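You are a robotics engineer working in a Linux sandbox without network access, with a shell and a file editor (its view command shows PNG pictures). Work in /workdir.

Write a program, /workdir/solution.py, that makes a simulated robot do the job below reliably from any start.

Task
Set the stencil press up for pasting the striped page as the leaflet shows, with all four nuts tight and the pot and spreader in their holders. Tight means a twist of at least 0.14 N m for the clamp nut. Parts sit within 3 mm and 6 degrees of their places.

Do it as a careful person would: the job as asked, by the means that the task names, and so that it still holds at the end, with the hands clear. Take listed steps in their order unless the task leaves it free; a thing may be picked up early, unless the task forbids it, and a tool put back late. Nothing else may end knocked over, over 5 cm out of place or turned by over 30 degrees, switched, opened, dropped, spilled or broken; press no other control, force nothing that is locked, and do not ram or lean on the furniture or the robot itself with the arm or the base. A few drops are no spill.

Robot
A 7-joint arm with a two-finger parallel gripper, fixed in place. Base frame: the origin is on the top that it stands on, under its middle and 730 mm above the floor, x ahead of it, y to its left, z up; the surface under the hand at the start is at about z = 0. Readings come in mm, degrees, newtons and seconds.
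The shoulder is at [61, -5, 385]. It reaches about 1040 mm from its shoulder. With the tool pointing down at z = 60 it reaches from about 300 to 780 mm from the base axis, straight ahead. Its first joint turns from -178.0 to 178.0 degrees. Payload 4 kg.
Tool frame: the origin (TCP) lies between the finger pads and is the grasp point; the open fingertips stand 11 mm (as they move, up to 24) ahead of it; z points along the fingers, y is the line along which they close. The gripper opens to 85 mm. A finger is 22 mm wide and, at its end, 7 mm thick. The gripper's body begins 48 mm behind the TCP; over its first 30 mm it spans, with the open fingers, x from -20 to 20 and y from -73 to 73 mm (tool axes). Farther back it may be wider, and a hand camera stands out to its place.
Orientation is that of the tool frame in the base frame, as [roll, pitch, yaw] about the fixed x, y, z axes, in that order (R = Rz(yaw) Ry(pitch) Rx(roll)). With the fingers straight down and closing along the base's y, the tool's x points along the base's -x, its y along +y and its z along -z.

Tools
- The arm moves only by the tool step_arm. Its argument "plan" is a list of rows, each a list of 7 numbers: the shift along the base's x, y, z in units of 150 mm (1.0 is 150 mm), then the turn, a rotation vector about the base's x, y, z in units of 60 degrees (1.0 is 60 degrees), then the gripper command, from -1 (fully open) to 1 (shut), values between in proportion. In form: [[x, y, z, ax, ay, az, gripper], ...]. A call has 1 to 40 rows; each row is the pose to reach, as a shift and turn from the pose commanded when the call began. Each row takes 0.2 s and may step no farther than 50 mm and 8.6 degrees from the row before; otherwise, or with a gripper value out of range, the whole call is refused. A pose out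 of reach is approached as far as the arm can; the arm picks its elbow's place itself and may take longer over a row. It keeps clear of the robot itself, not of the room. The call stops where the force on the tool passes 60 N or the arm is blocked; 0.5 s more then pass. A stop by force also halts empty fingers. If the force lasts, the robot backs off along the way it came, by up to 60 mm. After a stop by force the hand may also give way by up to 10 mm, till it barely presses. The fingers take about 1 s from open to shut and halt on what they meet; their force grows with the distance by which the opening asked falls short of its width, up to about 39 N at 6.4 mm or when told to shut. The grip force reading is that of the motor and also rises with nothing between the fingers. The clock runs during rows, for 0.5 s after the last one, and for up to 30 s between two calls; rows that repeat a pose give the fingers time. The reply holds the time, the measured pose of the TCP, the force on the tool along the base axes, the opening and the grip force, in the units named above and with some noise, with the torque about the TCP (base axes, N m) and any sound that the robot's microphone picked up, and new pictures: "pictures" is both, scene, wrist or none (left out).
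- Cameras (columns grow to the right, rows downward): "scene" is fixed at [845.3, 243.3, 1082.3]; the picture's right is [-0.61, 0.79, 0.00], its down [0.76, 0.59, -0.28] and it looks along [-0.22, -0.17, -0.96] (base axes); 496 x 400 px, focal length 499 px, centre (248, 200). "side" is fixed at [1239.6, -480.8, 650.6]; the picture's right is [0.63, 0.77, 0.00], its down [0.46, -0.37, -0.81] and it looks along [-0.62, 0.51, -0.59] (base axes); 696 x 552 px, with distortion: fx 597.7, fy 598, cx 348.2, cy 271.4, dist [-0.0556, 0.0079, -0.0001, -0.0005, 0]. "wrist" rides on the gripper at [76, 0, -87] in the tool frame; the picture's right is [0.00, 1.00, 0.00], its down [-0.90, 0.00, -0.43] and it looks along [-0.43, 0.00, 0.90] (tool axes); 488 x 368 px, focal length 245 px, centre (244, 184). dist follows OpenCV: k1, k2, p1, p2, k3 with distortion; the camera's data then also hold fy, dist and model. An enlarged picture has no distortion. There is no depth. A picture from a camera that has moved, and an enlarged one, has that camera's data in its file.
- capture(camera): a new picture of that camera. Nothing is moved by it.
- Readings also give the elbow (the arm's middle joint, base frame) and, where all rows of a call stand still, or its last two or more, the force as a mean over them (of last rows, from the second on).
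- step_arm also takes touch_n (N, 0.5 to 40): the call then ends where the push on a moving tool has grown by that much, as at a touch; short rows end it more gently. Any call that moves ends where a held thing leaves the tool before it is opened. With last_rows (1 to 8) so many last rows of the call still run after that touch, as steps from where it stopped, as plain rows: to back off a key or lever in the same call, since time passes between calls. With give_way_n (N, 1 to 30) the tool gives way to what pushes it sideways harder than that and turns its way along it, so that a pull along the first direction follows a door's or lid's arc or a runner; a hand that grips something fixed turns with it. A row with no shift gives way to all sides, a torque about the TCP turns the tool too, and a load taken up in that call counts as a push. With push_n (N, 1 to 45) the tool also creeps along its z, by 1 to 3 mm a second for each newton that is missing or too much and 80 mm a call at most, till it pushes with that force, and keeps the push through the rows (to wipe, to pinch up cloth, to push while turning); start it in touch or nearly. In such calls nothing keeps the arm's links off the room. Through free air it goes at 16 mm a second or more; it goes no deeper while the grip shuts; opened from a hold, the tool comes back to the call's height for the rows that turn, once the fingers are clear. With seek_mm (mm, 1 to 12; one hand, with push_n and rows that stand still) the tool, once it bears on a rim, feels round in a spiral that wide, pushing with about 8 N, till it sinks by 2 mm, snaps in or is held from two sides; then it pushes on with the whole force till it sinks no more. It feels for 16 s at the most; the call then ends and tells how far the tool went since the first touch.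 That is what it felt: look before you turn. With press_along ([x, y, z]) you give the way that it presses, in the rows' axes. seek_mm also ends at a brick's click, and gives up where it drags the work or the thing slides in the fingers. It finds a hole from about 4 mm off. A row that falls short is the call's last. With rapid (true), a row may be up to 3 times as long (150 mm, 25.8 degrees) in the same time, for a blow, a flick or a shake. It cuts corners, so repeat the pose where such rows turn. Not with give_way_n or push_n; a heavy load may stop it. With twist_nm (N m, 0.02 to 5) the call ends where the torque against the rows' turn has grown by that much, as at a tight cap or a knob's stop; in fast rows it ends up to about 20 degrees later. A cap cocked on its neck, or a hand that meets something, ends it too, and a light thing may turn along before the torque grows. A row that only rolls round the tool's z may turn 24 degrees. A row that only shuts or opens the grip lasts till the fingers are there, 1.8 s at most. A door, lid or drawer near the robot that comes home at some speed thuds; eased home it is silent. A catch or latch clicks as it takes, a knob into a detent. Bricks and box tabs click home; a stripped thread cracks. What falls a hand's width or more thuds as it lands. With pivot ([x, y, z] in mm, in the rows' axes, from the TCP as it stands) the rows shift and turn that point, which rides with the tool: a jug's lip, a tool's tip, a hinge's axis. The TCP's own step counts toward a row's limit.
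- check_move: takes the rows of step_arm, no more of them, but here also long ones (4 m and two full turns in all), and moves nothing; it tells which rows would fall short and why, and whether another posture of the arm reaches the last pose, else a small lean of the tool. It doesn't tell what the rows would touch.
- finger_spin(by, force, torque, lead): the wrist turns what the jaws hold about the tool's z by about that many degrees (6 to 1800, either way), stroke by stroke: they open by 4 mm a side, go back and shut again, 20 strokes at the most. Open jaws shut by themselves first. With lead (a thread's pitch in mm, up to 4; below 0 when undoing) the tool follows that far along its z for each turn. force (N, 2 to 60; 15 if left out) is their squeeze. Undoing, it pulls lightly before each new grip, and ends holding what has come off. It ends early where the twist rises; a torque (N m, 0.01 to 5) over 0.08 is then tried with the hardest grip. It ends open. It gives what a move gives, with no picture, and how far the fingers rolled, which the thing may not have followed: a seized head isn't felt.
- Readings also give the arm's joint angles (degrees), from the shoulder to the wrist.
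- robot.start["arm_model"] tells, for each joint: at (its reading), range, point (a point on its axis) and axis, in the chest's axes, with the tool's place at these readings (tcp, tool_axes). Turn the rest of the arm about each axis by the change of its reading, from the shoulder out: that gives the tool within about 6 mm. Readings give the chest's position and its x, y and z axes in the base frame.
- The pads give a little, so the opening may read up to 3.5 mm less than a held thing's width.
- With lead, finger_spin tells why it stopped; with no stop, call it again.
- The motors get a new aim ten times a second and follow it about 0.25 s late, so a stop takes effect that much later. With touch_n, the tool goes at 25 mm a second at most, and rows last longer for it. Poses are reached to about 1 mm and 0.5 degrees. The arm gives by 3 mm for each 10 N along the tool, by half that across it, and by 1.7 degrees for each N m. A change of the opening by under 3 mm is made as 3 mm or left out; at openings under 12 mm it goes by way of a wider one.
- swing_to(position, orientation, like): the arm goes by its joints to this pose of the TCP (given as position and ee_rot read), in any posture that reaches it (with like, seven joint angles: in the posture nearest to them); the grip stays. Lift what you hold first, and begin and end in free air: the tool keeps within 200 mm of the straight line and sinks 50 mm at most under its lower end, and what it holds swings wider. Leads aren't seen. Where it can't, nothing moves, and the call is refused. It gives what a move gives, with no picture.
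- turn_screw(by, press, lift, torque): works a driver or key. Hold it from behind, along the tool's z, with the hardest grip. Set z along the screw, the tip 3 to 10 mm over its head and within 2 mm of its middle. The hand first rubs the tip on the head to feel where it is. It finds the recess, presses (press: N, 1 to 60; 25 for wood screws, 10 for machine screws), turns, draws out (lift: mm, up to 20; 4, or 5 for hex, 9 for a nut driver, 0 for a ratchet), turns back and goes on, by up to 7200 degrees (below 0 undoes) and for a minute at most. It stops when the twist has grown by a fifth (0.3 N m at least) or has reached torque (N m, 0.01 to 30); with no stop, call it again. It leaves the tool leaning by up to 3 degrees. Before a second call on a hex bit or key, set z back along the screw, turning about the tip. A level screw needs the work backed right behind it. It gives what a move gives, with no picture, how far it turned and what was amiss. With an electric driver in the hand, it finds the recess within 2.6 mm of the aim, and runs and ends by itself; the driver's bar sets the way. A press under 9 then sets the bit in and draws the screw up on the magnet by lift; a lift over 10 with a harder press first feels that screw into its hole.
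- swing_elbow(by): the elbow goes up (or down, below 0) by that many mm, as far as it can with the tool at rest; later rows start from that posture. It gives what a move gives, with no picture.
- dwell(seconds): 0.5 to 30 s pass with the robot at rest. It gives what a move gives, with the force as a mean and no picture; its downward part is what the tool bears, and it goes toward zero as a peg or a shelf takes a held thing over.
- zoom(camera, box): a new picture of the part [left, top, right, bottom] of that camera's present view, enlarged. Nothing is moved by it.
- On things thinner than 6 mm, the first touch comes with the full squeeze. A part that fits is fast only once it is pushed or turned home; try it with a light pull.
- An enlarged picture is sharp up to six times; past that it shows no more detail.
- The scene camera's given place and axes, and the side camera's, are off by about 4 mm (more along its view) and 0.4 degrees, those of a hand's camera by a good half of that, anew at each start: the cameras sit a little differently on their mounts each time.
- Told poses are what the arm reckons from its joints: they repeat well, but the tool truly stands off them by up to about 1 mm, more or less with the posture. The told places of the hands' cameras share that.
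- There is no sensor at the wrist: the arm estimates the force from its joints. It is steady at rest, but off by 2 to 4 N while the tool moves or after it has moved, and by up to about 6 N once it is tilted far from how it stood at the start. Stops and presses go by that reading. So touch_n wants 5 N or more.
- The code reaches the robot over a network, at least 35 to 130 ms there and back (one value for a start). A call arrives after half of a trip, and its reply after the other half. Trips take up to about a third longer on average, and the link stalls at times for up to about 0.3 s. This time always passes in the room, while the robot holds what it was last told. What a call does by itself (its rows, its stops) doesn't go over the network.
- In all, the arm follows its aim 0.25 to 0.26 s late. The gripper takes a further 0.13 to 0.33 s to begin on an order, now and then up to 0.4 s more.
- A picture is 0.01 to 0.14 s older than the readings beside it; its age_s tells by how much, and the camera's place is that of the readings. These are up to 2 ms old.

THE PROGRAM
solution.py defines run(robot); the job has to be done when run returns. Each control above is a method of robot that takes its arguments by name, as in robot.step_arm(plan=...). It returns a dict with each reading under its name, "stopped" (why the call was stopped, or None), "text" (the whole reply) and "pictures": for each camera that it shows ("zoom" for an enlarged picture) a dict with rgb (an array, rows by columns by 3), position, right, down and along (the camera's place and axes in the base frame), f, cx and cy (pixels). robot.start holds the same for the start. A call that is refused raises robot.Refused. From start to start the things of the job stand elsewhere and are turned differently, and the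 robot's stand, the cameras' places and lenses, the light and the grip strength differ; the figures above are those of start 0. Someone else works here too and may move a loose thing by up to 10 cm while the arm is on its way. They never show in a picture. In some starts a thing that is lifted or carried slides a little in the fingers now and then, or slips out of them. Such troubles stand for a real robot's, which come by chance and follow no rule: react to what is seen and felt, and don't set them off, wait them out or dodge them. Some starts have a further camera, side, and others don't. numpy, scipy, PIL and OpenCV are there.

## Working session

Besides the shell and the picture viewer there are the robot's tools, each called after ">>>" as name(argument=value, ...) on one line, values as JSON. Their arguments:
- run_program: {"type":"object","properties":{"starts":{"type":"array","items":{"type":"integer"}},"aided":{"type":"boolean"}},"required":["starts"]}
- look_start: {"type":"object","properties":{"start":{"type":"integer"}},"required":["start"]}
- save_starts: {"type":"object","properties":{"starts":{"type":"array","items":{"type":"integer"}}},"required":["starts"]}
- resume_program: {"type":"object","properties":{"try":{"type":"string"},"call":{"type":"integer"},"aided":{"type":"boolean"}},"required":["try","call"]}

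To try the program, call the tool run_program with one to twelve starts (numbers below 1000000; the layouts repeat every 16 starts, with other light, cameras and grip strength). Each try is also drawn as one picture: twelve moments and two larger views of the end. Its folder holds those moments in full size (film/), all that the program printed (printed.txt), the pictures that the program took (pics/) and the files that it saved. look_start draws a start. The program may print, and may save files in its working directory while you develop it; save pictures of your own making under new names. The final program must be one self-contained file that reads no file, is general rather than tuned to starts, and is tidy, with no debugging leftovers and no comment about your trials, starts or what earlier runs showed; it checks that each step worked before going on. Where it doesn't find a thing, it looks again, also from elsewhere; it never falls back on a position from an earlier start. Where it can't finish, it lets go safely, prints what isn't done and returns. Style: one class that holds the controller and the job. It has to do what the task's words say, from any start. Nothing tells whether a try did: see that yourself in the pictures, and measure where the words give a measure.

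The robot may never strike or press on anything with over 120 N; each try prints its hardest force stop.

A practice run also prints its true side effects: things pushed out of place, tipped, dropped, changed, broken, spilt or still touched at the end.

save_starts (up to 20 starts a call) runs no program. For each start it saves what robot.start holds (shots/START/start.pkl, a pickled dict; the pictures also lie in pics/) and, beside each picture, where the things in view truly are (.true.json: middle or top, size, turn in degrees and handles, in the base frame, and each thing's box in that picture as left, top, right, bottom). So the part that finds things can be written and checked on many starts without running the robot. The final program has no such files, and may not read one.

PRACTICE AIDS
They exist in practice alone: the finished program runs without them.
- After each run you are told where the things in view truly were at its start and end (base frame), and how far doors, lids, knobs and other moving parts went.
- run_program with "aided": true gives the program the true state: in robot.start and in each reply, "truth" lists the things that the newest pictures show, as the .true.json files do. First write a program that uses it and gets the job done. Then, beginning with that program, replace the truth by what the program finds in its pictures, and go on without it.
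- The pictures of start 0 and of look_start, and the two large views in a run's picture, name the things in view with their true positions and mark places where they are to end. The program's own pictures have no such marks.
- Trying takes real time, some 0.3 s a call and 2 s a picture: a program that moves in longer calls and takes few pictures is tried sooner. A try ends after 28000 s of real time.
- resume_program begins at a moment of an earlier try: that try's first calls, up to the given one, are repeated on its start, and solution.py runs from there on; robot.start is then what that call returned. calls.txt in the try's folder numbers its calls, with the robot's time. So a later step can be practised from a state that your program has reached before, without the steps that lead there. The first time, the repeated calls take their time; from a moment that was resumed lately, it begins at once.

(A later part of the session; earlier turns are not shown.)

```bash
cd /workdir; grep -v "^    sight\|\] press\|checkpoint" runs/017_start6/log.txt | cut -c1-200 | sed -n '1,130p'
```

```text
  elbow 168.10124631477703 454.7176298334332 41.15090874976998 None (array([ 0.41, -0.35,  0.08]), array([ 0.07, -0.21, -0.06])) [7.2, 29.9, 18.0, 112.5, -14.2, 39.5, -79.1]
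calibrate 0.978494623655914 (array([-2.13, -0.06,  1.59]), array([-0.07, -0.08,  0.12])) [469.42   3.94   0.01] 4
leaflet 0.8454575548442819 0.250499
  [7] stencil 0.92 [269.89 109.39   7.99] z[ 0. -0.  1.] yaw 0.0
  [8] pot 0.94 [ 266.06 -119.59   29.98] z[ 0. -0.  1.] yaw -3.6
  [9] spreader 0.93 [239.4    5.29  18.15] z[0.99 0.   0.11] yaw 89.8
  [10] bar 0.27 [-19.86 146.23  30.2 ] z[ 0.05 -0.45  0.89] yaw -90.5
  [12] page 0.97 [-234.96  -38.52    8.  ] z[ 0. -0.  1.] yaw -0.0
  [13] nut 0.44 [-278.01  -64.66   21.75] z[ 1.    0.02 -0.  ] yaw -89.5
  [14] nut 0.42 [-199.8   -69.5    22.14] z[-0.05 -0.98  0.2 ] yaw -91.7
  [15] nut 0.93 [-349.84  162.45   14.  ] z[ 0. -0.  1.] yaw -2.0
  [16] nut 0.94 [-306.75  139.44   14.  ] z[ 0. -0.  1.] yaw 0.1
  [17] nut 0.03 [-242.57  -55.66   16.75] z[ 0. -0.  1.] yaw 0.0
  [18] nut 0.95 [-404.77 -146.4     8.07] z[-0.19 -0.29  0.94] yaw -0.6
  [19] nut 0.05 [-220.12  -54.62   21.75] z[ 1.    0.07 -0.  ] yaw 99.0
  [20] bar 0.95 [-355.82   -2.61   14.  ] z[ 0. -0.  1.] yaw 18.4
  [21] bar 0.95 [-234.79   95.42   14.  ] z[ 0. -0.  1.] yaw 90.0
  [23] nut 0.02 [-245.97  -67.26   16.75] z[ 0. -0.  1.] yaw -0.4
  [24] nut 0.27 [-280.34  -60.54   21.75] z[ 1.   -0.01 -0.  ] yaw -90.5
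  [26] nut 0.37 [-265.99  -56.24   21.  ] z[-0.76 -0.    0.65] yaw -179.9
  [27] nut 0.30 [-193.68  -69.79   21.74] z[-0.02 -1.   -0.  ] yaw 177.3
  [28] nut 0.02 [-233.47  -56.73   16.75] z[ 0. -0.  1.] yaw 0.4
  [29] nut 0.02 [-212.86  -66.44   16.74] z[ 0. -0.  1.] yaw 1.2
  [30] pin 0.77 [-55.53 216.66   6.  ] z[-0.  0. -1.] yaw 176.7
  [32] nut 0.40 [-276.76  -54.93   21.75] z[-1.  0.  0.] yaw -90.3
  [33] nut 0.38 [-202.29  -49.99   21.74] z[0.01 1.   0.  ] yaw -0.3
  [34] nut 0.02 [-239.57  -55.57   16.75] z[ 0. -0.  1.] yaw 0.0
  [35] nut 0.95 [-414.76   87.86    6.  ] z[ 0. -0.  1.] yaw -0.3
  [38] pin 0.84 [-150.54  158.52   23.  ] z[ 0. -0.  1.] yaw 2.8
== page [-35.   1.] t=55.0
MOVE page t=55.0 cost 0.9 stage False  from tilt 0 post [-19.  62.  76.   0.  42. -26.] to tilt 0 post [-11.  48. 118.  -0.  13. -34.] grip [ -0.   -77.    30.07]
  [39] page 0.97 [-234.79  -38.53    8.  ] z[ 0. -0.  1.] yaw 0.0
MOVE page t=59.1 cost 0.6 stage False  from tilt 0 post [-19.  62.  76.   0.  42. -26.] to tilt 0 post [-11.  48. 118.  -0.  13. -34.] grip [ -0.   -77.    30.07]
  [40] page 0.96 [-234.61  -38.71    8.  ] z[ 0. -0.  1.] yaw 0.0
  gripped t=66.5 F [-0.7, -0.9, 0.9] T [0.21, -0.05, 0.01] op 14.1 gf 33.6 
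  [41] page 0.90 [-34.93   0.54  64.51] z[0.01 0.   1.  ] yaw -0.0 inhand d [-0.45  0.03 -0.29] [ 0.08  0.48 -0.12]
  [42] page 0.89 [-35.59   0.33  26.33] z[-0.    0.01  1.  ] yaw -0.1 inhand d [ 0.08 -0.07 -0.01] [0.14 0.1  0.07]
  lined up t=74.6 F [-1.0, 0.7, 0.2] T [-0.1, -0.02, -0.11] op 14.1 gf 33.7  off [ 0.18 -0.12  4.43]
  lowered t=76.4 F [-0.1, -0.1, 3.8] T [-0.07, -0.08, -0.11] op 14.1 gf 33.6  off [-0.02 -0.02 -0.17]
  [43] page 0.97 [-34.74   0.77  19.01] z[0. 0. 1.] yaw 0.4
gauge [ 0.34  0.17 -0.01] [-0.01 -0.11  0.33] 0.9708238831465168
== pin [-77.  78.] t=79.8
MOVE pin t=79.8 cost 0.1 stage False  from tilt 0 post [-28.  53. 104.  -0.  23. -14.] to tilt 0 post [-14.  50. 111.  -0.  19. -30.] grip [ 0.   -0.   18.07]
  [44] pin 0.89 [-150.55  158.37   23.  ] z[ 0. -0.  1.] yaw 2.2
MOVE pin t=82.6 cost 0.1 stage False  from tilt 0 post [-28.  53. 104.  -0.  23. -15.] to tilt 0 post [-14.  50. 111.  -0.  19. -15.] grip [ 0.   -0.   18.07]
  [45] pin 0.84 [-150.51  158.36   23.  ] z[ 0. -0.  1.] yaw 5.8
  gripped t=90.1 F [0.0, -0.4, 2.0] T [0.19, -0.03, 0.0] op 13.6 gf 33.8 
  [47] pin 0.87 [-77.18  77.51  78.98] z[-0.04 -0.01  1.  ] yaw -164.5 inhand d [-0.26 -0.16 -0.2 ] [-0.08 -2.6  -0.03]
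  [49] pin 0.88 [-77.23  78.    41.29] z[-0.01 -0.01  1.  ] yaw -164.6 inhand d [ 0.08 -0.14 -0.06] [-0.03 -0.25 -0.  ]
  lined up t=97.8 F [-0.9, 0.1, 0.6] T [-0.01, -0.18, 0.03] op 13.6 gf 33.4  off [-0.13  0.22 10.88]
  STOP stopped in row 11: the force on the tool changed [-0.2, -0.3, 1.5] [-75.04  78.5   47.43] z[-0.05 -0.01 -1.  ] yaw -164.6
  lowered t=100.8 F [-0.2, -0.3, 1.5] T [-0.01, -0.12, -0.04] op 13.6 gf 34.5 stopped in row 11: the force on the tool off [-0.43  0.12  1.88]
  [51] pin 0.94 [-76.52  78.15  27.36] z[0.01 0.01 1.  ] yaw -162.8
gauge [ 0.16  0.22 -0.5 ] [-0.35 -0.83 -0.  ] 0.9361314461649655
== pin [ 7. 78.] t=103.7
MOVE pin t=103.7 cost 76.5 stage True [-200.   20.   14.] z[-0.  0. -1.] yaw 44.9 from tilt 10 post [-23.  52. 120.   9.  12.  65.] to tilt 10 post [-17.  67.  65.  -3.  58. -14.] grip [-8.   -0.   25
  [52] pin 0.79 [-55.31 217.28   6.  ] z[-0.  0. -1.] yaw 176.5
MOVE pin t=110.6 cost 76.8 stage True [340. -60.  14.] z[-0.  0. -1.] yaw 44.9 from tilt 10 post [-23.  52. 120.   9.  12.  65.] to tilt 10 post [ 52.  52. 111.  -1.  26.  -7.] grip [-8.   -0.   25.07
  [53] pin 0.09 [-56.82 216.84   6.  ] z[-0.  0. -1.] yaw 176.5
  ANEW t 120.1
  elbow 146.13119342687435 257.7287168587941 69.0828624937599 None (array([-0.33,  0.01, -0.48]), array([0.21, 0.35, 0.07])) [-81.0, 22.9, -29.1, 126.9, -26.6, 33.4, 106.5]
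  [55] nut 0.38 [-77.23 -11.86  32.74] z[ 1.    0.02 -0.  ] yaw 91.3
  [56] nut 0.36 [  5.05 -17.58  32.95] z[ 0.98 -0.    0.21] yaw -0.3
  [57] nut 0.03 [-45.92 -16.71  32.74] z[-1.    0.02  0.  ] yaw -99.5
  [58] nut 0.03 [-25.38 -16.5   32.74] z[ 1.    0.02 -0.  ] yaw -93.4
  [59] nut 0.95 [-306.23  139.2    14.  ] z[ 0. -0.  1.] yaw -1.2
  [60] spreader 0.47 [ 70.11 111.13  13.68] z[ 0.98 -0.18 -0.  ] yaw 79.7
  [61] spreader 0.57 [-68.88 105.14  13.69] z[-1.   -0.03  0.  ] yaw -88.3
  [62] spreader 0.30 [ 28.4  102.67  13.69] z[-1.   -0.08  0.  ] yaw -85.3
  [63] spreader 0.18 [127.68 -25.11  27.68] z[-0.17 -0.99 -0.  ] yaw -9.8
  [64] spreader 0.10 [-170.57  104.87   13.69] z[ 0.96 -0.28 -0.  ] yaw 73.8
  [65] spreader 0.26 [-107.66  115.34   22.11] z[ 0.96 -0.26  0.11] yaw 75.1
  [66] spreader 0.29 [194.83  15.56  13.68] z[-0.12  0.99  0.  ] yaw -173.1
  [67] spreader 0.32 [-240.12  108.14   13.69] z[ 0.97 -0.25 -0.  ] yaw 75.6
  [68] bar 0.95 [-234.2    95.18   14.  ] z[ 0. -0.  1.] yaw 90.0
  [69] bar 0.24 [-49.58 157.64  31.51] z[ 0.07 -0.25  0.97] yaw 89.0
  [70] bar 0.16 [-166.29   98.5    14.  ] z[ 0. -0.  1.] yaw 93.9
  [71] bar 0.15 [ 17.64 157.54  32.  ] z[0.15 0.8  0.58] yaw 104.0
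  [72] bar 0.20 [-265.01  121.26   25.91] z[-0.15  0.12  0.98] yaw 64.9
  [73] bar 0.20 [-295.8   100.35   29.28] z[-0.24  0.19  0.95] yaw 91.4
  [75] spreader 0.34 [-140.04   35.51   27.76] z[-0.01  0.99 -0.16] yaw -179.5
  [76] spreader 0.32 [-11.3   94.64  27.56] z[-0.99 -0.03  0.15] yaw -79.8
  [77] spreader 0.51 [-43.21  69.75  26.74] z[ 1.    0.01 -0.04] yaw 90.4
  [78] spreader 0.32 [-93.4   98.47  27.69] z[ 0.99 -0.12 -0.  ] yaw 83.2
  [79] spreader 0.16 [-54.82  95.12  27.69] z[-1.   -0.04  0.  ] yaw -87.8
  [80] spreader 0.07 [-148.78  142.87   13.69] z[-0.15  0.99  0.  ] yaw -171.1
  [81] spreader 0.18 [-89.03 139.26  13.69] z[-0.6 -0.8 -0. ] yaw -36.8
  [82] spreader 0.27 [-62.02 127.65  13.69] z[ 0.19 -0.98 -0.  ] yaw 11.2
  [84] spreader 0.20 [33.53 94.67 26.43] z[-0.98  0.05 -0.17] yaw -100.0
  [85] spreader 0.20 [ 74.25 100.95  27.68] z[-0.99 -0.15  0.  ] yaw -81.2
  [86] spreader 0.11 [ 14.97 137.46  13.69] z[0. 1. 0.] yaw 179.9
  [87] spreader 0.43 [124.62  35.43  30.69] z[-0.09  1.   -0.01] yaw -175.2
  [88] spreader 0.31 [-22.16 141.85  25.22] z[0.   1.   0.07] yaw 179.8
  [89] spreader 0.33 [121.7   81.61  28.2 ] z[-0.07 -0.99  0.1 ] yaw -5.6
  [90] spreader 0.23 [  1.05 125.89  13.69] z[-0.31 -0.95 -0.  ] yaw -18.3
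  [91] spreader 0.16 [101.74 133.12  13.68] z[ 0.5  -0.87 -0.  ] yaw 29.9
  [93] stencil 0.93 [270.75 109.48   7.99] z[ 0. -0.  1.] yaw -0.0
  [94] pot 0.95 [ 266.55 -119.65   29.98] z[ 0. -0.  1.] yaw -4.2
  [95] spreader 0.93 [239.92   5.64  18.32] z[0.99 0.   0.1 ] yaw 89.9
  [97] nut 0.93 [-349.98  162.65   14.  ] z[ 0. -0.  1.] yaw -2.1
  [98] nut 0.94 [-405.03 -146.39    7.97] z[-0.19 -0.29  0.94] yaw -0.5
  [99] bar 0.95 [-355.93   -2.46   14.  ] z[ 0. -0.  1.] yaw 18.4
  [101] nut 0.43 [-75.83 -28.48  33.98] z[ 0.97  0.01 -0.25] yaw -179.9
  [102] nut 0.44 [  6.14 -28.62  32.74] z[ 1. -0. -0.] yaw -106.5
  [103] nut 0.03 [-42.67 -27.95  27.74] z[ 0. -0.  1.] yaw 0.0
  [104] nut 0.06 [-20.25 -18.21  32.74] z[-1.   -0.05  0.  ] yaw 94.7
  [106] nut 0.02 [-31.81 -28.42  27.74] z[ 0. -0.  1.] yaw -0.0
  [107] nut 0.33 [  2.55 -22.72  32.99] z[0.95 0.   0.32] yaw 0.6
  [108] nut 0.08 [ -1.88 -23.5   32.74] z[0.69 0.72 0.  ] yaw 136.0
  [109] nut 0.06 [ -4.95 -37.73  32.67] z[ 0.29 -0.96 -0.  ] yaw -163.3
  [111] nut 0.02 [-49.32 -29.09  29.41] z[ 0.01 -0.24  0.97] yaw -0.1
  [112] nut 0.31 [-80.26 -22.37  32.74] z[ 1.    0.02 -0.  ] yaw -89.1
  [114] nut 0.95 [-414.9    87.62    6.  ] z[ 0. -0.  1.] yaw 0.5
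  [117] pin 0.83 [-119.25  202.71    6.23] z[ 0.04  0.02 -1.  ] yaw -177.7
MOVE pin t=169.6 cost 74.8 stage True [-260.  -80.   14.] z[-0.  0. -1.] yaw 44.9 from tilt 3 post [-32.  53. 109.   1.  20.  79.] to tilt 0 post [-11.  72.  52.  -0.  57.  26.] grip [ 0.   -0.   21.0
  [118] pin 0.76 [-119.61  202.49    6.  ] z[-0.  0. -1.] yaw -178.5
MOVE pin t=176.1 cost 74.7 stage True [-260.  -80.   14.] z[-0.  0. -1.] yaw 44.9 from tilt 0 post [-33.  53. 112.  -0.  15.  79.] to tilt 0 post [-11.  72.  52.  -0.  57.  41.] grip [ 0.   -0.   21.0
  [119] pin 0.70 [-119.76  202.91    6.  ] z[-0.  0. -1.] yaw -175.5
  gripped t=187.7 F [-0.3, 0.0, -0.3] T [-0.03, -0.03, -0.01] op 13.6 gf 33.6 
  [121] pin 0.91 [-259.76  -80.65   69.58] z[ 0.01  0.05 -1.  ] yaw 74.8 inhand d [-0.07 -0.06  0.01] [-0.25 -2.61  0.01]
  put down t=197.7 F [-3.0, -0.7, 4.3] T [0.2, -0.25, -0.16] op 13.6 gf 33.6 
  [122] pin 0.82 [-260.95  -80.43   14.  ] z[-0.  0. -1.] yaw 74.5
MOVE pin t=200.9 cost 74.4 stage True [-260.  -80.   14.] z[-0.  0. -1.] yaw 44.9 from tilt 0 post [-11.  72.  51.  -0.  57.  25.] to tilt 0 post [-11.  72.  52.  -0.  57.  26.] grip [ 0.   -0.   21.0
  [123] pin 0.81 [-260.62  -80.77   14.  ] z[-0.  0. -1.] yaw 71.1
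MOVE pin t=207.1 cost 74.4 stage True [-260.  -80.   14.] z[-0.  0. -1.] yaw 44.9 from tilt 0 post [-11.  72.  51.   0.  57.  22.] to tilt 0 post [-11.  72.  52.  -0.  57.  26.] grip [ 0.   -0.   21.0
  [124] pin 0.84 [-260.64  -80.53   14.  ] z[-0.  0. -1.] yaw 67.6
  gripped t=217.6 F [0.3, -1.2, 0.1] T [0.11, -0.06, -0.02] op 13.6 gf 33.3 
  [126] pin 0.91 [-259.74  -79.58   69.55] z[ 0.03  0.04 -1.  ] yaw 59.9 inhand d [-0.37 -0.06 -0.35] [ 0.07 -2.48  0.01]
  STOP stopped in row 5: the force on the tool changed  [0.6, -0.1, 2.2] [-259.69  -79.45   34.53] z[-0.02 -0.04 -1.  ] yaw -120.1
  put down t=229.8 F [0.6, -0.1, 2.2] T [0.03, 0.04, -0.05] op 13.6 gf 33.3 stopped in row 5: the force on the tool 
```

View /workdir/runs/017_start8/film.png

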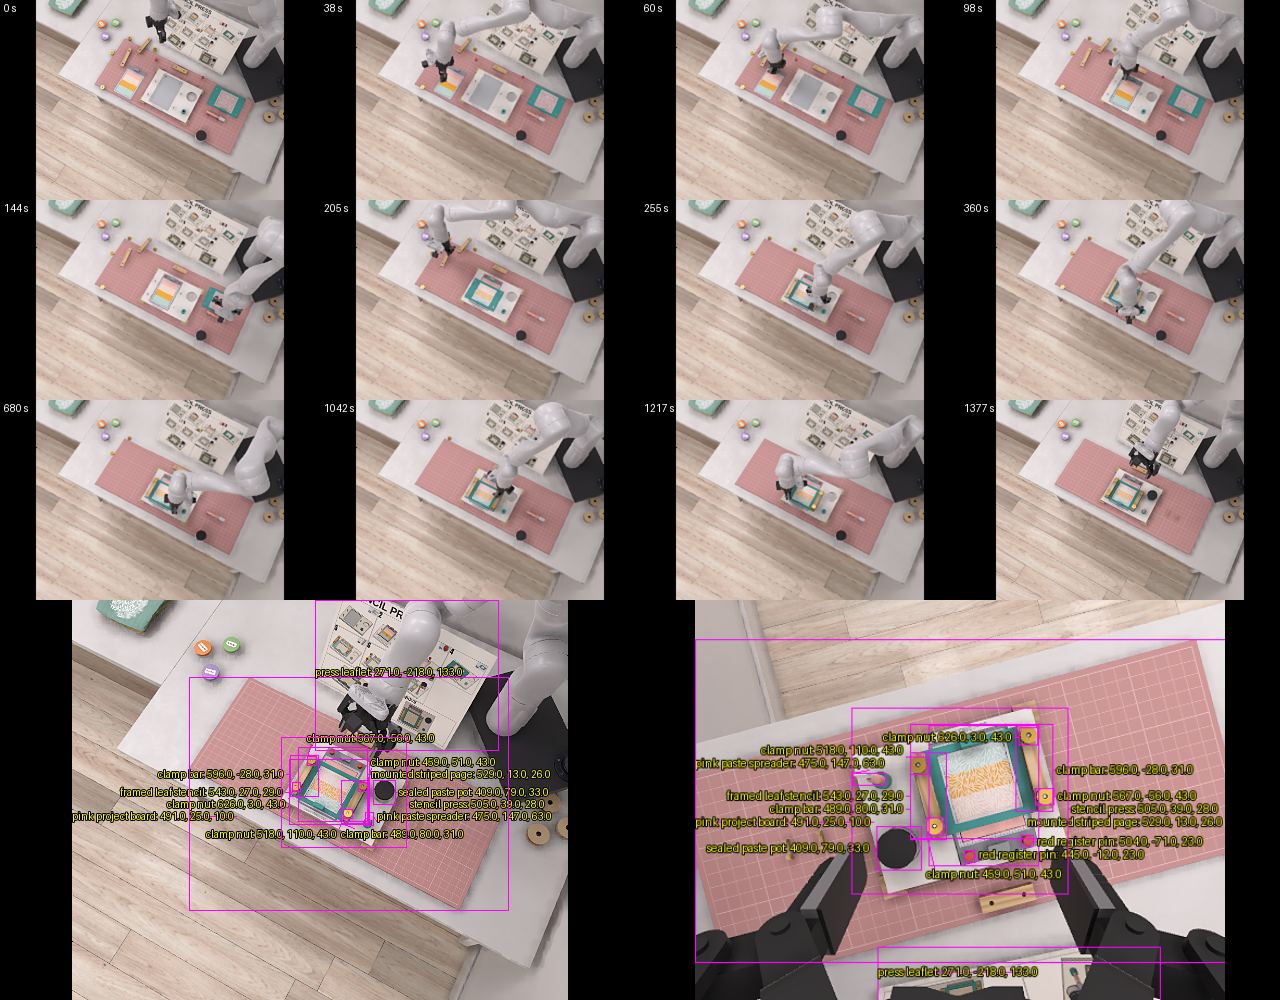

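```bash
cd /workdir; cat > dev/brief.sh <<'E'
#!/bin/sh
# brief.sh RUN [from] [to]: log without routine lines
grep -v "^    sight\|\] press\|checkpoint\|^gauge\|^position\|^ee_rot\|^wrist_f\|^ft_tor\|^opening\|^gripper_f\|^joint\|^elbow\|^chest\|^clock\|force on the tool changed" /workdir/runs/$1/log.txt | awk '!(/^  \[[0-9]+\] / && $3<0.5 && !/inhand/ && !/pin/)' | sed 's/ F \[[^]]*\] T \[[^]]*\]//; s/stopped in row [0-9]*: the force on the tool */touch /; s/  */ /g' | cut -c1-190 | sed -n "${2:-1},${3:-400}p"
E
chmod +x dev/brief.sh; dev/brief.sh 017_start8 | awk '/== nut/{f=1} f'
```

```text
== nut [-111. 24.] t=256.9
MOVE nut t=256.9 cost 74.6 stage True [-200. -0. 14.] z[-0. 0. -1.] yaw 45.3 from tilt 0 post [-29. 58. 91. -0. 31. 67.] to tilt 0 post [-10. 64. 72. -0. 44. 40.] grip [ 0. -0. 20.5]
 [102] nut 0.87 [-213.67 201.63 6.03] z[-0. 0. -1.] yaw 171.9
MOVE nut t=264.6 cost 74.6 stage True [-200. -0. 14.] z[-0. 0. -1.] yaw 45.3 from tilt 0 post [-29. 58. 91. -0. 31. 66.] to tilt 0 post [-10. 64. 72. -0. 44. 40.] grip [ 0. -0. 20.5]
 [103] nut 0.85 [-213.73 201.67 6.03] z[-0. 0. -1.] yaw 171.8
 gripped t=277.0 op 20.4 gf 27.5 
 [105] nut 0.88 [-200.31 1.5 69.64] z[ 0. -0.01 -1. ] yaw 75.1 inhand d [-0.13 0.27 0.11] [0.12 0.26 0. ]
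 put down t=287.5 op 20.4 gf 27.7 
 [106] nut 0.89 [-199.41 0.17 13.76] z[-0. 0. -1.] yaw 74.1
MOVE nut t=290.7 cost 20.7 stage True [-220. 120. 18.8] z[ 0.71 -0.7 -0. ] yaw 108.6 from tilt 60 post [-38. 79. 73. -63. 24. 81.] to tilt 30 post [-36. 72. 59. -30. 63. -66.] grip [-6.7 -0.
 elbow 130.51431221467575 315.967050660695 11.337066042174484 None (array([-0.05, 0.6 , -0.28]), array([-0.19, -0.12, -0.21])) [-40.5, 72.6, -1.5, 77.5, -66.1, 67.2, 147.6]
 [107] nut 0.89 [-199.31 -0.4 13.76] z[-0. 0. -1.] yaw 73.5
MOVE nut t=302.0 cost 20.8 stage True [320. -80. 18.8] z[ 0.71 -0.7 -0. ] yaw 108.6 from tilt 60 post [-38. 79. 74. -62. 23. 81.] to tilt 30 post [ 28. 57. 130. -27. -20. -117.] grip [-6.7 -
 [108] nut 0.88 [-199.56 -0.25 13.76] z[-0. 0. -1.] yaw 72.9
 gripped t=315.1 op 20.4 gf 27.9 
 [110] nut 0.90 [320.19 -79.82 73. ] z[ 0.71 -0.71 0.01] yaw 160.7 inhand d [ 1. -0.05 1.01] [ 0.23 -0.19 0.42]
 put down t=327.5 op 20.4 gf 27.9 
 [111] nut 0.89 [319.86 -80.96 18.73] z[ 0.7 -0.71 -0. ] yaw 44.2
MOVE nut t=330.9 cost 6.4 stage False from tilt 40 post [63. 72. 69. 24. 73. 34.] to tilt 50 post [-36. 63. 112. -49. -4. 79.] grip [ 2.85 -0. 21.96]
 elbow 31.95134721202397 128.99245230432783 31.166135964978427 None (array([-0.58, 0.48, 0.49]), array([-0.03, -0.03, -0.08])) [68.8, 67.2, 11.4, 68.5, 8.6, 80.3, 23.3]
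 [112] nut 0.89 [319.99 -82.24 18.74] z[ 0.7 -0.71 -0. ] yaw 44.3
MOVE nut t=342.7 cost 5.9 stage False from tilt 40 post [63. 72. 69. 24. 73. 34.] to tilt 50 post [-36. 63. 112. -49. -4. 79.] grip [ 2.85 -0. 21.96]
 elbow 31.207677840081374 129.0914626154717 31.207677840081374 None (array([-0.58, 0.48, 0.49]), array([-0.03, -0.03, -0.08])) [68.8, 67.2, 11.4, 68.5, 8.6, 80.3, 23.2]
 elbow 31.359046132665 129.15703375581873 31.359046132665 None (array([-0.33, 0.19, -0.33]), array([-0.02, 0.02, -0.16])) [68.7, 67.4, 11.4, 68.1, 8.6, 80.5, 23.3]
 [113] nut 0.91 [320.5 -82.52 18.85] z[ 0.7 -0.71 -0. ] yaw 44.3
 gripped t=352.4 op 20.4 gf 28.3 
 elbow 34.90711772892811 134.98811851869087 35.50121730101273 None (array([-0.39, 0.46, -0.11]), array([-0.12, 0.02, -0.16])) [69.0, 66.1, 12.2, 70.6, 8.3, 79.2, 23.8]
 elbow 165.43875482005947 414.98176276516347 27.160344186422225 None (array([-0.54, 0.71, -0.09]), array([-0.05, -0.08, 0.19])) [-24.1, 51.8, -5.7, 106.5, -71.8, 34.8, 144.3]
 [115] nut 0.79 [-110.24 23.17 75.07] z[-0.01 0.01 1. ] yaw -90.0 inhand d [-0.46 0.23 -0.1 ] [0.07 0.22 0.12]
 [117] nut 0.83 [-111.03 23.16 55.81] z[-0. -0. 1.] yaw -90.0 inhand d [-0.17 0.03 0.06] [-0.05 0.02 -0.04]
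 lined up t=371.5 op 20.4 gf 27.7 off [-0.1 0.4 6.34]
 lowered t=373.2 op 20.4 gf 27.5 touch off [-0.2 0.5 5.04]
 STOP stopped in row 2: it sank and bears again, or is held from two sides; the commanded pose is now the measured one [0.0, 3.5, 1.6] [-112.04 44.58 61.42] z[ 0. -0.77 -0.63] yaw -90.3
mean force: [-0.76, 2.2, 8.31]
the tool went since the first touch: [-0.8, -2.1, -4.9]
stopped in row 2: it sank and bears again, or is held from two sides; the commanded pose is now the measured one
 sought t=383.4 op 20.4 gf 27.3 stopped in row 2: it sank and bears agai off [-1. -1.7 -0.06]
 [119] nut 0.90 [-111.47 24.07 47.08] z[-0.02 -0. 1. ] yaw -90.1
 elbow 125.02183615527565 478.2311453656084 46.72611434745736 None (array([-0.29, 0.08, -0.06]), array([ 0.28, -0.28, -0.02])) [2.5, 50.7, 14.9, 94.2, -19.6, 37.5, 67.5]
 spun 980.0 t=460.9 op 31.6 gf 0.1 off [-0.1 -0.03 0.55]
 spun 890.0 t=531.8 op 31.6 gf 0.1 off [0.1 0.27 1.93]
 [122] nut 0.79 [-112.4 24.26 43.71] z[0. 0. 1.] yaw -91.1
 elbow 172.71755399391134 477.58510478241624 107.54678711438615 None (array([-0.32, 0.22, -0.5 ]), array([0., 0., 0.])) [13.5, 52.3, 32.4, 94.2, -35.8, 44.2, -171.1]
 elbow 163.53454567808524 480.40006279095337 62.8256863962054 None (array([-0.1 , -0.2 , -0.37]), array([-0.06, -0.03, 0.03])) [-16.3, 52.2, -16.2, 93.1, 21.3, 37.6, 97.7]
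 spun 287.0 t=575.2 op 32.8 gf 0.0 the twist at the wrist rose to the torqu off [ 0.07 -0.59 -0.22]
 [125] nut 0.95 [-111.9 24.12 42.65] z[-0. -0.01 1. ] yaw -91.0
== nut [ 41. -60.] t=578.4
MOVE nut t=578.4 cost 2.1 stage False from tilt 20 post [-7. 78. 39. 2. 43. -4.] to tilt 20 post [ 26. 49. 111. 19. 13. -68.] grip [-8.51 -0. 21.41]
 elbow 150.61639869802423 473.523647029206 69.27549528927766 None (array([ 0.01, -0.62, 0.2 ]), array([0.08, 0.06, 0.5 ])) [6.6, 50.1, 21.8, 94.3, -26.2, 40.3, -116.3]
 [126] nut 0.88 [-346.5 -137.93 14. ] z[ 0. -0. 1.] yaw 3.3
MOVE nut t=585.8 cost 1.6 stage False from tilt 20 post [-7. 78. 40. 2. 43. -4.] to tilt 20 post [ 24. 48. 115. 16. 4. -52.] grip [-8.51 -0. 21.41]
 [127] nut 0.92 [-346.63 -137.77 14. ] z[ 0. -0. 1.] yaw 3.0
 gripped t=593.8 op 20.4 gf 27.7 
 [129] nut 0.78 [ 40.54 -60.08 70.41] z[ 0. -0. 1.] yaw -164.9 inhand d [ 0.49 0.12 -0.71] [0.02 0.45 0.01]
 [131] nut 0.74 [ 41.2 -59.17 56.41] z[0.01 0. 1. ] yaw -164.9 inhand d [-0.14 -0.04 -0.14] [ 0. 0.46 -0. ]
 lined up t=603.3 op 20.4 gf 27.5 off [-0.04 0.32 6.11]
 lowered t=605.3 op 20.4 gf 27.9 off [-0.24 0.12 0.51]
 [133] nut 0.79 [ 41.06 -58.7 48.44] z[ 0. -0. 1.] yaw -164.8
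 spun 890.0 t=679.8 op 31.6 gf 0.1 off [-0.31 -0.96 0.84]
 spun 900.0 t=752.6 op 31.6 gf 0.1 off [ 0.59 -0.76 1.74]
 spun 403.0 t=814.0 op 31.6 gf 0.0 the twist at the wrist rose to the torqu off [ 0.29 -0.56 -0.64]
 [136] nut 0.91 [ 40.99 -58.39 43.02] z[0.01 0. 1. ] yaw -164.4
== nut [41. 24.] t=816.8
MOVE nut t=816.8 cost 1.5 stage False from tilt 20 post [-22. 73. 55. 4. 33. -10.] to tilt 20 post [ 21. 47. 126. 18. -0. -65.] grip [-8.51 -0. 21.41]
 [137] nut 0.90 [-413.53 63.43 6.02] z[ 0. -0. 1.] yaw -3.0
MOVE nut t=821.1 cost 1.4 stage False from tilt 20 post [-22. 72. 55. 4. 33. -10.] to tilt 20 post [ 21. 47. 126. 18. -0. -65.] grip [-8.51 -0. 21.41]
 [138] nut 0.93 [-413.41 63.65 6.02] z[ 0. -0. 1.] yaw -2.3
 gripped t=829.1 op 20.4 gf 27.4 
 [140] nut 0.84 [40.84 24.5 69.78] z[0. 0. 1.] yaw -179.9 inhand d [0.6 0.12 0.42] [0.18 0.36 0.05]
 [142] nut 0.82 [40.3 25.45 56.78] z[ 0.01 -0. 1. ] yaw -180.0 inhand d [ 0. -0.1 -0.2] [-0.09 0.67 -0.02]
 lined up t=840.7 op 20.4 gf 27.9 off [-0.57 -0.2 5.65]
 lowered t=842.9 op 20.4 gf 28.2 touch off [-0.47 0.1 0.75]
 [144] nut 0.81 [40.42 25.12 49.7 ] z[0.01 0. 1. ] yaw -179.9
 spun 890.0 t=914.2 op 31.6 gf 0.1 off [ 0.14 -0.37 1.34]
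 spun 900.0 t=988.8 op 31.6 gf 0.0 off [ 0.24 -0.27 1.74]
 spun 373.0 t=1040.3 op 31.6 gf 0.0 the twist at the wrist rose to the torqu off [ 0.04 -0.17 -0.13]
 [147] nut 0.90 [40.71 25.35 43.3 ] z[ 0. -0. 1.] yaw 179.8
== nut [-111. -60.] t=1043.3
MOVE nut t=1043.3 cost 0.7 stage False from tilt 0 post [-33. 74. 46. -0. 59. 78.] to tilt 0 post [ 1. 57. 82. -0. 42. -46.] grip [ 8. -0. 21.5]
 [148] nut 0.93 [-375.29 192.08 6.04] z[ 0. -0. 1.] yaw 0.9
MOVE nut t=1048.4 cost 0.4 stage False from tilt 0 post [-33. 75. 46. -0. 60. 79.] to tilt 0 post [-0. 57. 82. -0. 41. 30.] grip [ 8. -0. 21.5]
 [149] nut 0.93 [-375.06 192.16 6.04] z[ 0. -0. 1.] yaw 0.3
 gripped t=1056.6 op 20.4 gf 27.6 
 [151] nut 0.89 [-110.48 -60.55 70.02] z[-0.01 -0. 1. ] yaw -104.8 inhand d [0.04 0.2 0.01] [ 0.37 -0.43 -0. ]
 [153] nut 0.93 [-110.84 -59.59 56.81] z[-0.01 0. 1. ] yaw -104.8 inhand d [-0.04 -0.08 -0. ] [0.3 0.03 0. ]
 lined up t=1066.1 op 20.4 gf 27.9 off [0.28 0.02 6.22]
 lowered t=1068.1 op 20.4 gf 28.1 off [ 0.08 -0.18 0.32]
 [155] nut 0.95 [-110.61 -59.24 48.44] z[-0. 0.01 1. ] yaw -104.9
 spun 950.0 t=1141.4 op 31.6 gf 0.1 off [ 0.52 -0.31 0.81]
 spun 890.0 t=1216.6 op 31.6 gf 0.1 off [ 0.82 -0.21 0.88]
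 spun 306.0 t=1258.3 op 31.6 gf 0.0 the twist at the wrist rose to the torqu off [ 0.22 -0.51 0.93]
 [158] nut 0.93 [-110.46 -59.5 43.03] z[-0. -0. 1.] yaw -105.6
== pot [97. 40.] t=1261.0
MOVE pot t=1261.0 cost 0.7 stage False from tilt 10 post [ 32. 55. 96. -9. 33. -65.] to tilt 10 post [ 6. 49. 118. -8. 19. -52.] grip [ 0.87 -0. 14.62]
 [159] pot 0.95 [ 230.7 -126.02 29.98] z[ 0. -0. 1.] yaw -0.8
MOVE pot t=1264.4 cost 0.4 stage False from tilt 10 post [ 34. 57. 92. -6. 40. -37.] to tilt 10 post [ 9. 50. 114. -4. 25. -25.] grip [ 0.87 -0. 14.62]
 [160] pot 0.95 [ 230.33 -126.25 29.98] z[ 0. -0. 1.] yaw -0.7
MOVE pot t=1266.6 cost 0.3 stage False from tilt 10 post [ 35. 57. 90. -4. 42. -23.] to tilt 10 post [ 11. 50. 113. -2. 26. -12.] grip [ 0.87 -0. 14.62]
 [161] pot 0.92 [ 230.32 -126.2 29.98] z[ 0. -0. 1.] yaw -1.0
 gripped t=1274.2 op 52.0 gf 27.9 
 [162] pot 0.79 [97.37 39.61 85.32] z[-0. 0.01 1. ] yaw -134.9 inhand d [0.15 0.01 0.19] [ 0.32 0.49 -0.11]
 [163] pot 0.80 [97.15 41.96 47.67] z[-0. -0. 1.] yaw -134.9 inhand d [-0.01 -0.06 0.1 ] [ 0.22 0.07 -0.08]
 lined up t=1282.4 op 52.0 gf 27.8 off [ 0.58 0.03 13.17]
 lowered t=1285.6 op 52.0 gf 27.5 off [0.08 0.03 0.17]
 [164] pot 0.92 [96.88 41.58 32.72] z[0. 0.01 1. ] yaw -134.5
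== spreader [ 97. -55.] t=1288.4
MOVE spreader t=1288.4 cost 12.2 stage True [-260. 120. 14.] z[ 0.96 0.26 -0. ] yaw 105.3 from tilt 10 post [ 29. 49. 133. -9. -6. -73.] to tilt 5 post [-23. 66. 66. -1. 53. -7.] grip [ 1.99
 [165] spreader 0.73 [239.42 7.65 22.12] z[ 1. -0. -0.01] yaw 89.9
MOVE spreader t=1292.8 cost 10.5 stage False from tilt 42 post [ 63. 63. 100. 30. 46. -96.] to tilt 55 post [40. 80. 54. 44. 84. 52.] grip [-2.36 -0. 26.24]
 elbow 160.2061605293534 168.40944286667224 18.17734161297028 None (array([0.42, 0.72, 0.23]), array([-0.04, -0.26, -0.05])) [67.6, 56.7, 6.1, 99.9, 25.8, 58.7, -121.7]
 [166] spreader 0.87 [239.17 7.3 21.08] z[ 1. -0. 0.] yaw 90.0
MOVE spreader t=1300.3 cost 12.5 stage True [-260. 120. 14.] z[ 0.96 0.26 -0. ] yaw 105.3 from tilt 9 post [ 30. 49. 134. -7. -9. -75.] to tilt 5 post [-23. 66. 66. -1. 53. -7.] grip [ 1.99 
 [167] spreader 0.93 [239.84 7.61 22.19] z[ 1. -0. -0.01] yaw 89.9
MOVE spreader t=1304.9 cost 10.3 stage False from tilt 41 post [ 63. 63. 100. 30. 46. -97.] to tilt 55 post [40. 80. 54. 44. 84. 52.] grip [-2.36 -0. 26.24]
 [168] spreader 0.87 [239.39 7.51 20.83] z[ 1. -0.01 0.02] yaw 89.5
MOVE spreader t=1310.0 cost 12.5 stage True [-260. 120. 14.] z[ 0.96 0.26 -0. ] yaw 105.3 from tilt 10 post [ 29. 49. 134. -8. -10. -74.] to tilt 5 post [-23. 66. 66. -1. 53. -7.] grip [ 1.9
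 [169] spreader 0.80 [241.22 7.43 21.26] z[ 1. -0. -0.02] yaw 89.9
 [170] spreader 0.57 [241.38 7.54 21.71] z[ 1. -0. -0.02] yaw 89.9
 gripped t=1322.2 op 12.0 gf 27.8 
 [171] spreader 0.61 [-259.34 120.71 66.27] z[ 0.96 0.26 -0.1 ] yaw 104.9 inhand d [ 0.14 -0.05 2.84] [1.51 5.24 0.22]
 put down t=1334.0 op 12.0 gf 27.6 
 [172] spreader 0.88 [-260.28 119.58 13.47] z[ 0.97 0.24 -0. ] yaw 104.1
MOVE spreader t=1337.2 cost 7.7 stage False from tilt 50 post [-17. 68. 120. 13. -57. -15.] to tilt 40 post [28. 74. 56. 17. 88. 24.] grip [-6.71 -0. 23.62]
 elbow 260.3321892269507 436.8762720241036 72.41056799062649 None (array([ 0.2 , -0.58, -0.05]), array([ 0.05, 0.2 , -0.02])) [-4.4, 60.3, 16.3, 126.3, -5.8, -52.2, -19.1]
 [173] spreader 0.73 [-261.15 119.47 13.47] z[ 0.97 0.25 -0. ] yaw 104.4
MOVE spreader t=1343.7 cost 7.7 stage False from tilt 50 post [-17. 68. 120. 12. -57. -15.] to tilt 40 post [28. 74. 56. 17. 88. 24.] grip [-6.71 -0. 23.62]
 [174] spreader 0.72 [-260.93 119.77 13.47] z[ 0.97 0.24 -0. ] yaw 104.1
 gripped t=1351.9 op 12.0 gf 27.4 
 [175] spreader 0.73 [ 97.55 -54.27 103.6 ] z[-0. 0. 1.] yaw -180.0 inhand d [ 0.08 -0.04 -0.01] [-0.15 0.23 0.3 ]
 [176] spreader 0.74 [ 96.62 -53.79 81.37] z[-0. 0. 1.] yaw -179.6 inhand d [-0.01 0.21 0.02] [-0.21 -0.03 -0.38]
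 lined up t=1362.4 op 12.0 gf 28.4 off [-0.46 0.37 27.84]
 lowered t=1368.0 op 12.0 gf 27.7 off [ 0.24 -0.03 -0.06]
 [177] spreader 0.72 [ 97.02 -54.25 50.41] z[ 0. -0. 1.] yaw -179.5
The press is set up.
```

```bash
cd /workdir && ls && ls src dev runs && wc -l src/* && cat build.sh && nproc
```

```text
__pycache__
build.sh
dev
pics
press.py
runs
shots
solution.py
src
start0
tmp
dev:
__pycache__
base.py
brief.sh
ed.py
geo.py
harness.py
off.py
show.py
truth.py

runs:
002_start0
003_start5
004_start0
005_start0
006_start2
007_start2
008_start2
009_start2
010_start2
011_start4
012_start4
013_start8
014_start4
015_start4
016_start4
017_start6
017_start8

src:
10_head.py
15_looks.py
17_grips.py
20_arm.py
30_vision.py
40_find.py
50_plan.py
60_job.py
  353 src/10_head.py
   95 src/15_looks.py
   93 src/17_grips.py
  238 src/20_arm.py
  230 src/30_vision.py
  286 src/40_find.py
   98 src/50_plan.py
  336 src/60_job.py
 1729 total
#!/bin/sh
cat /workdir/src/[0-9]*.py > /workdir/press.py && python3 -c "import sys; sys.path.insert(0,'/workdir'); import press"
2
```

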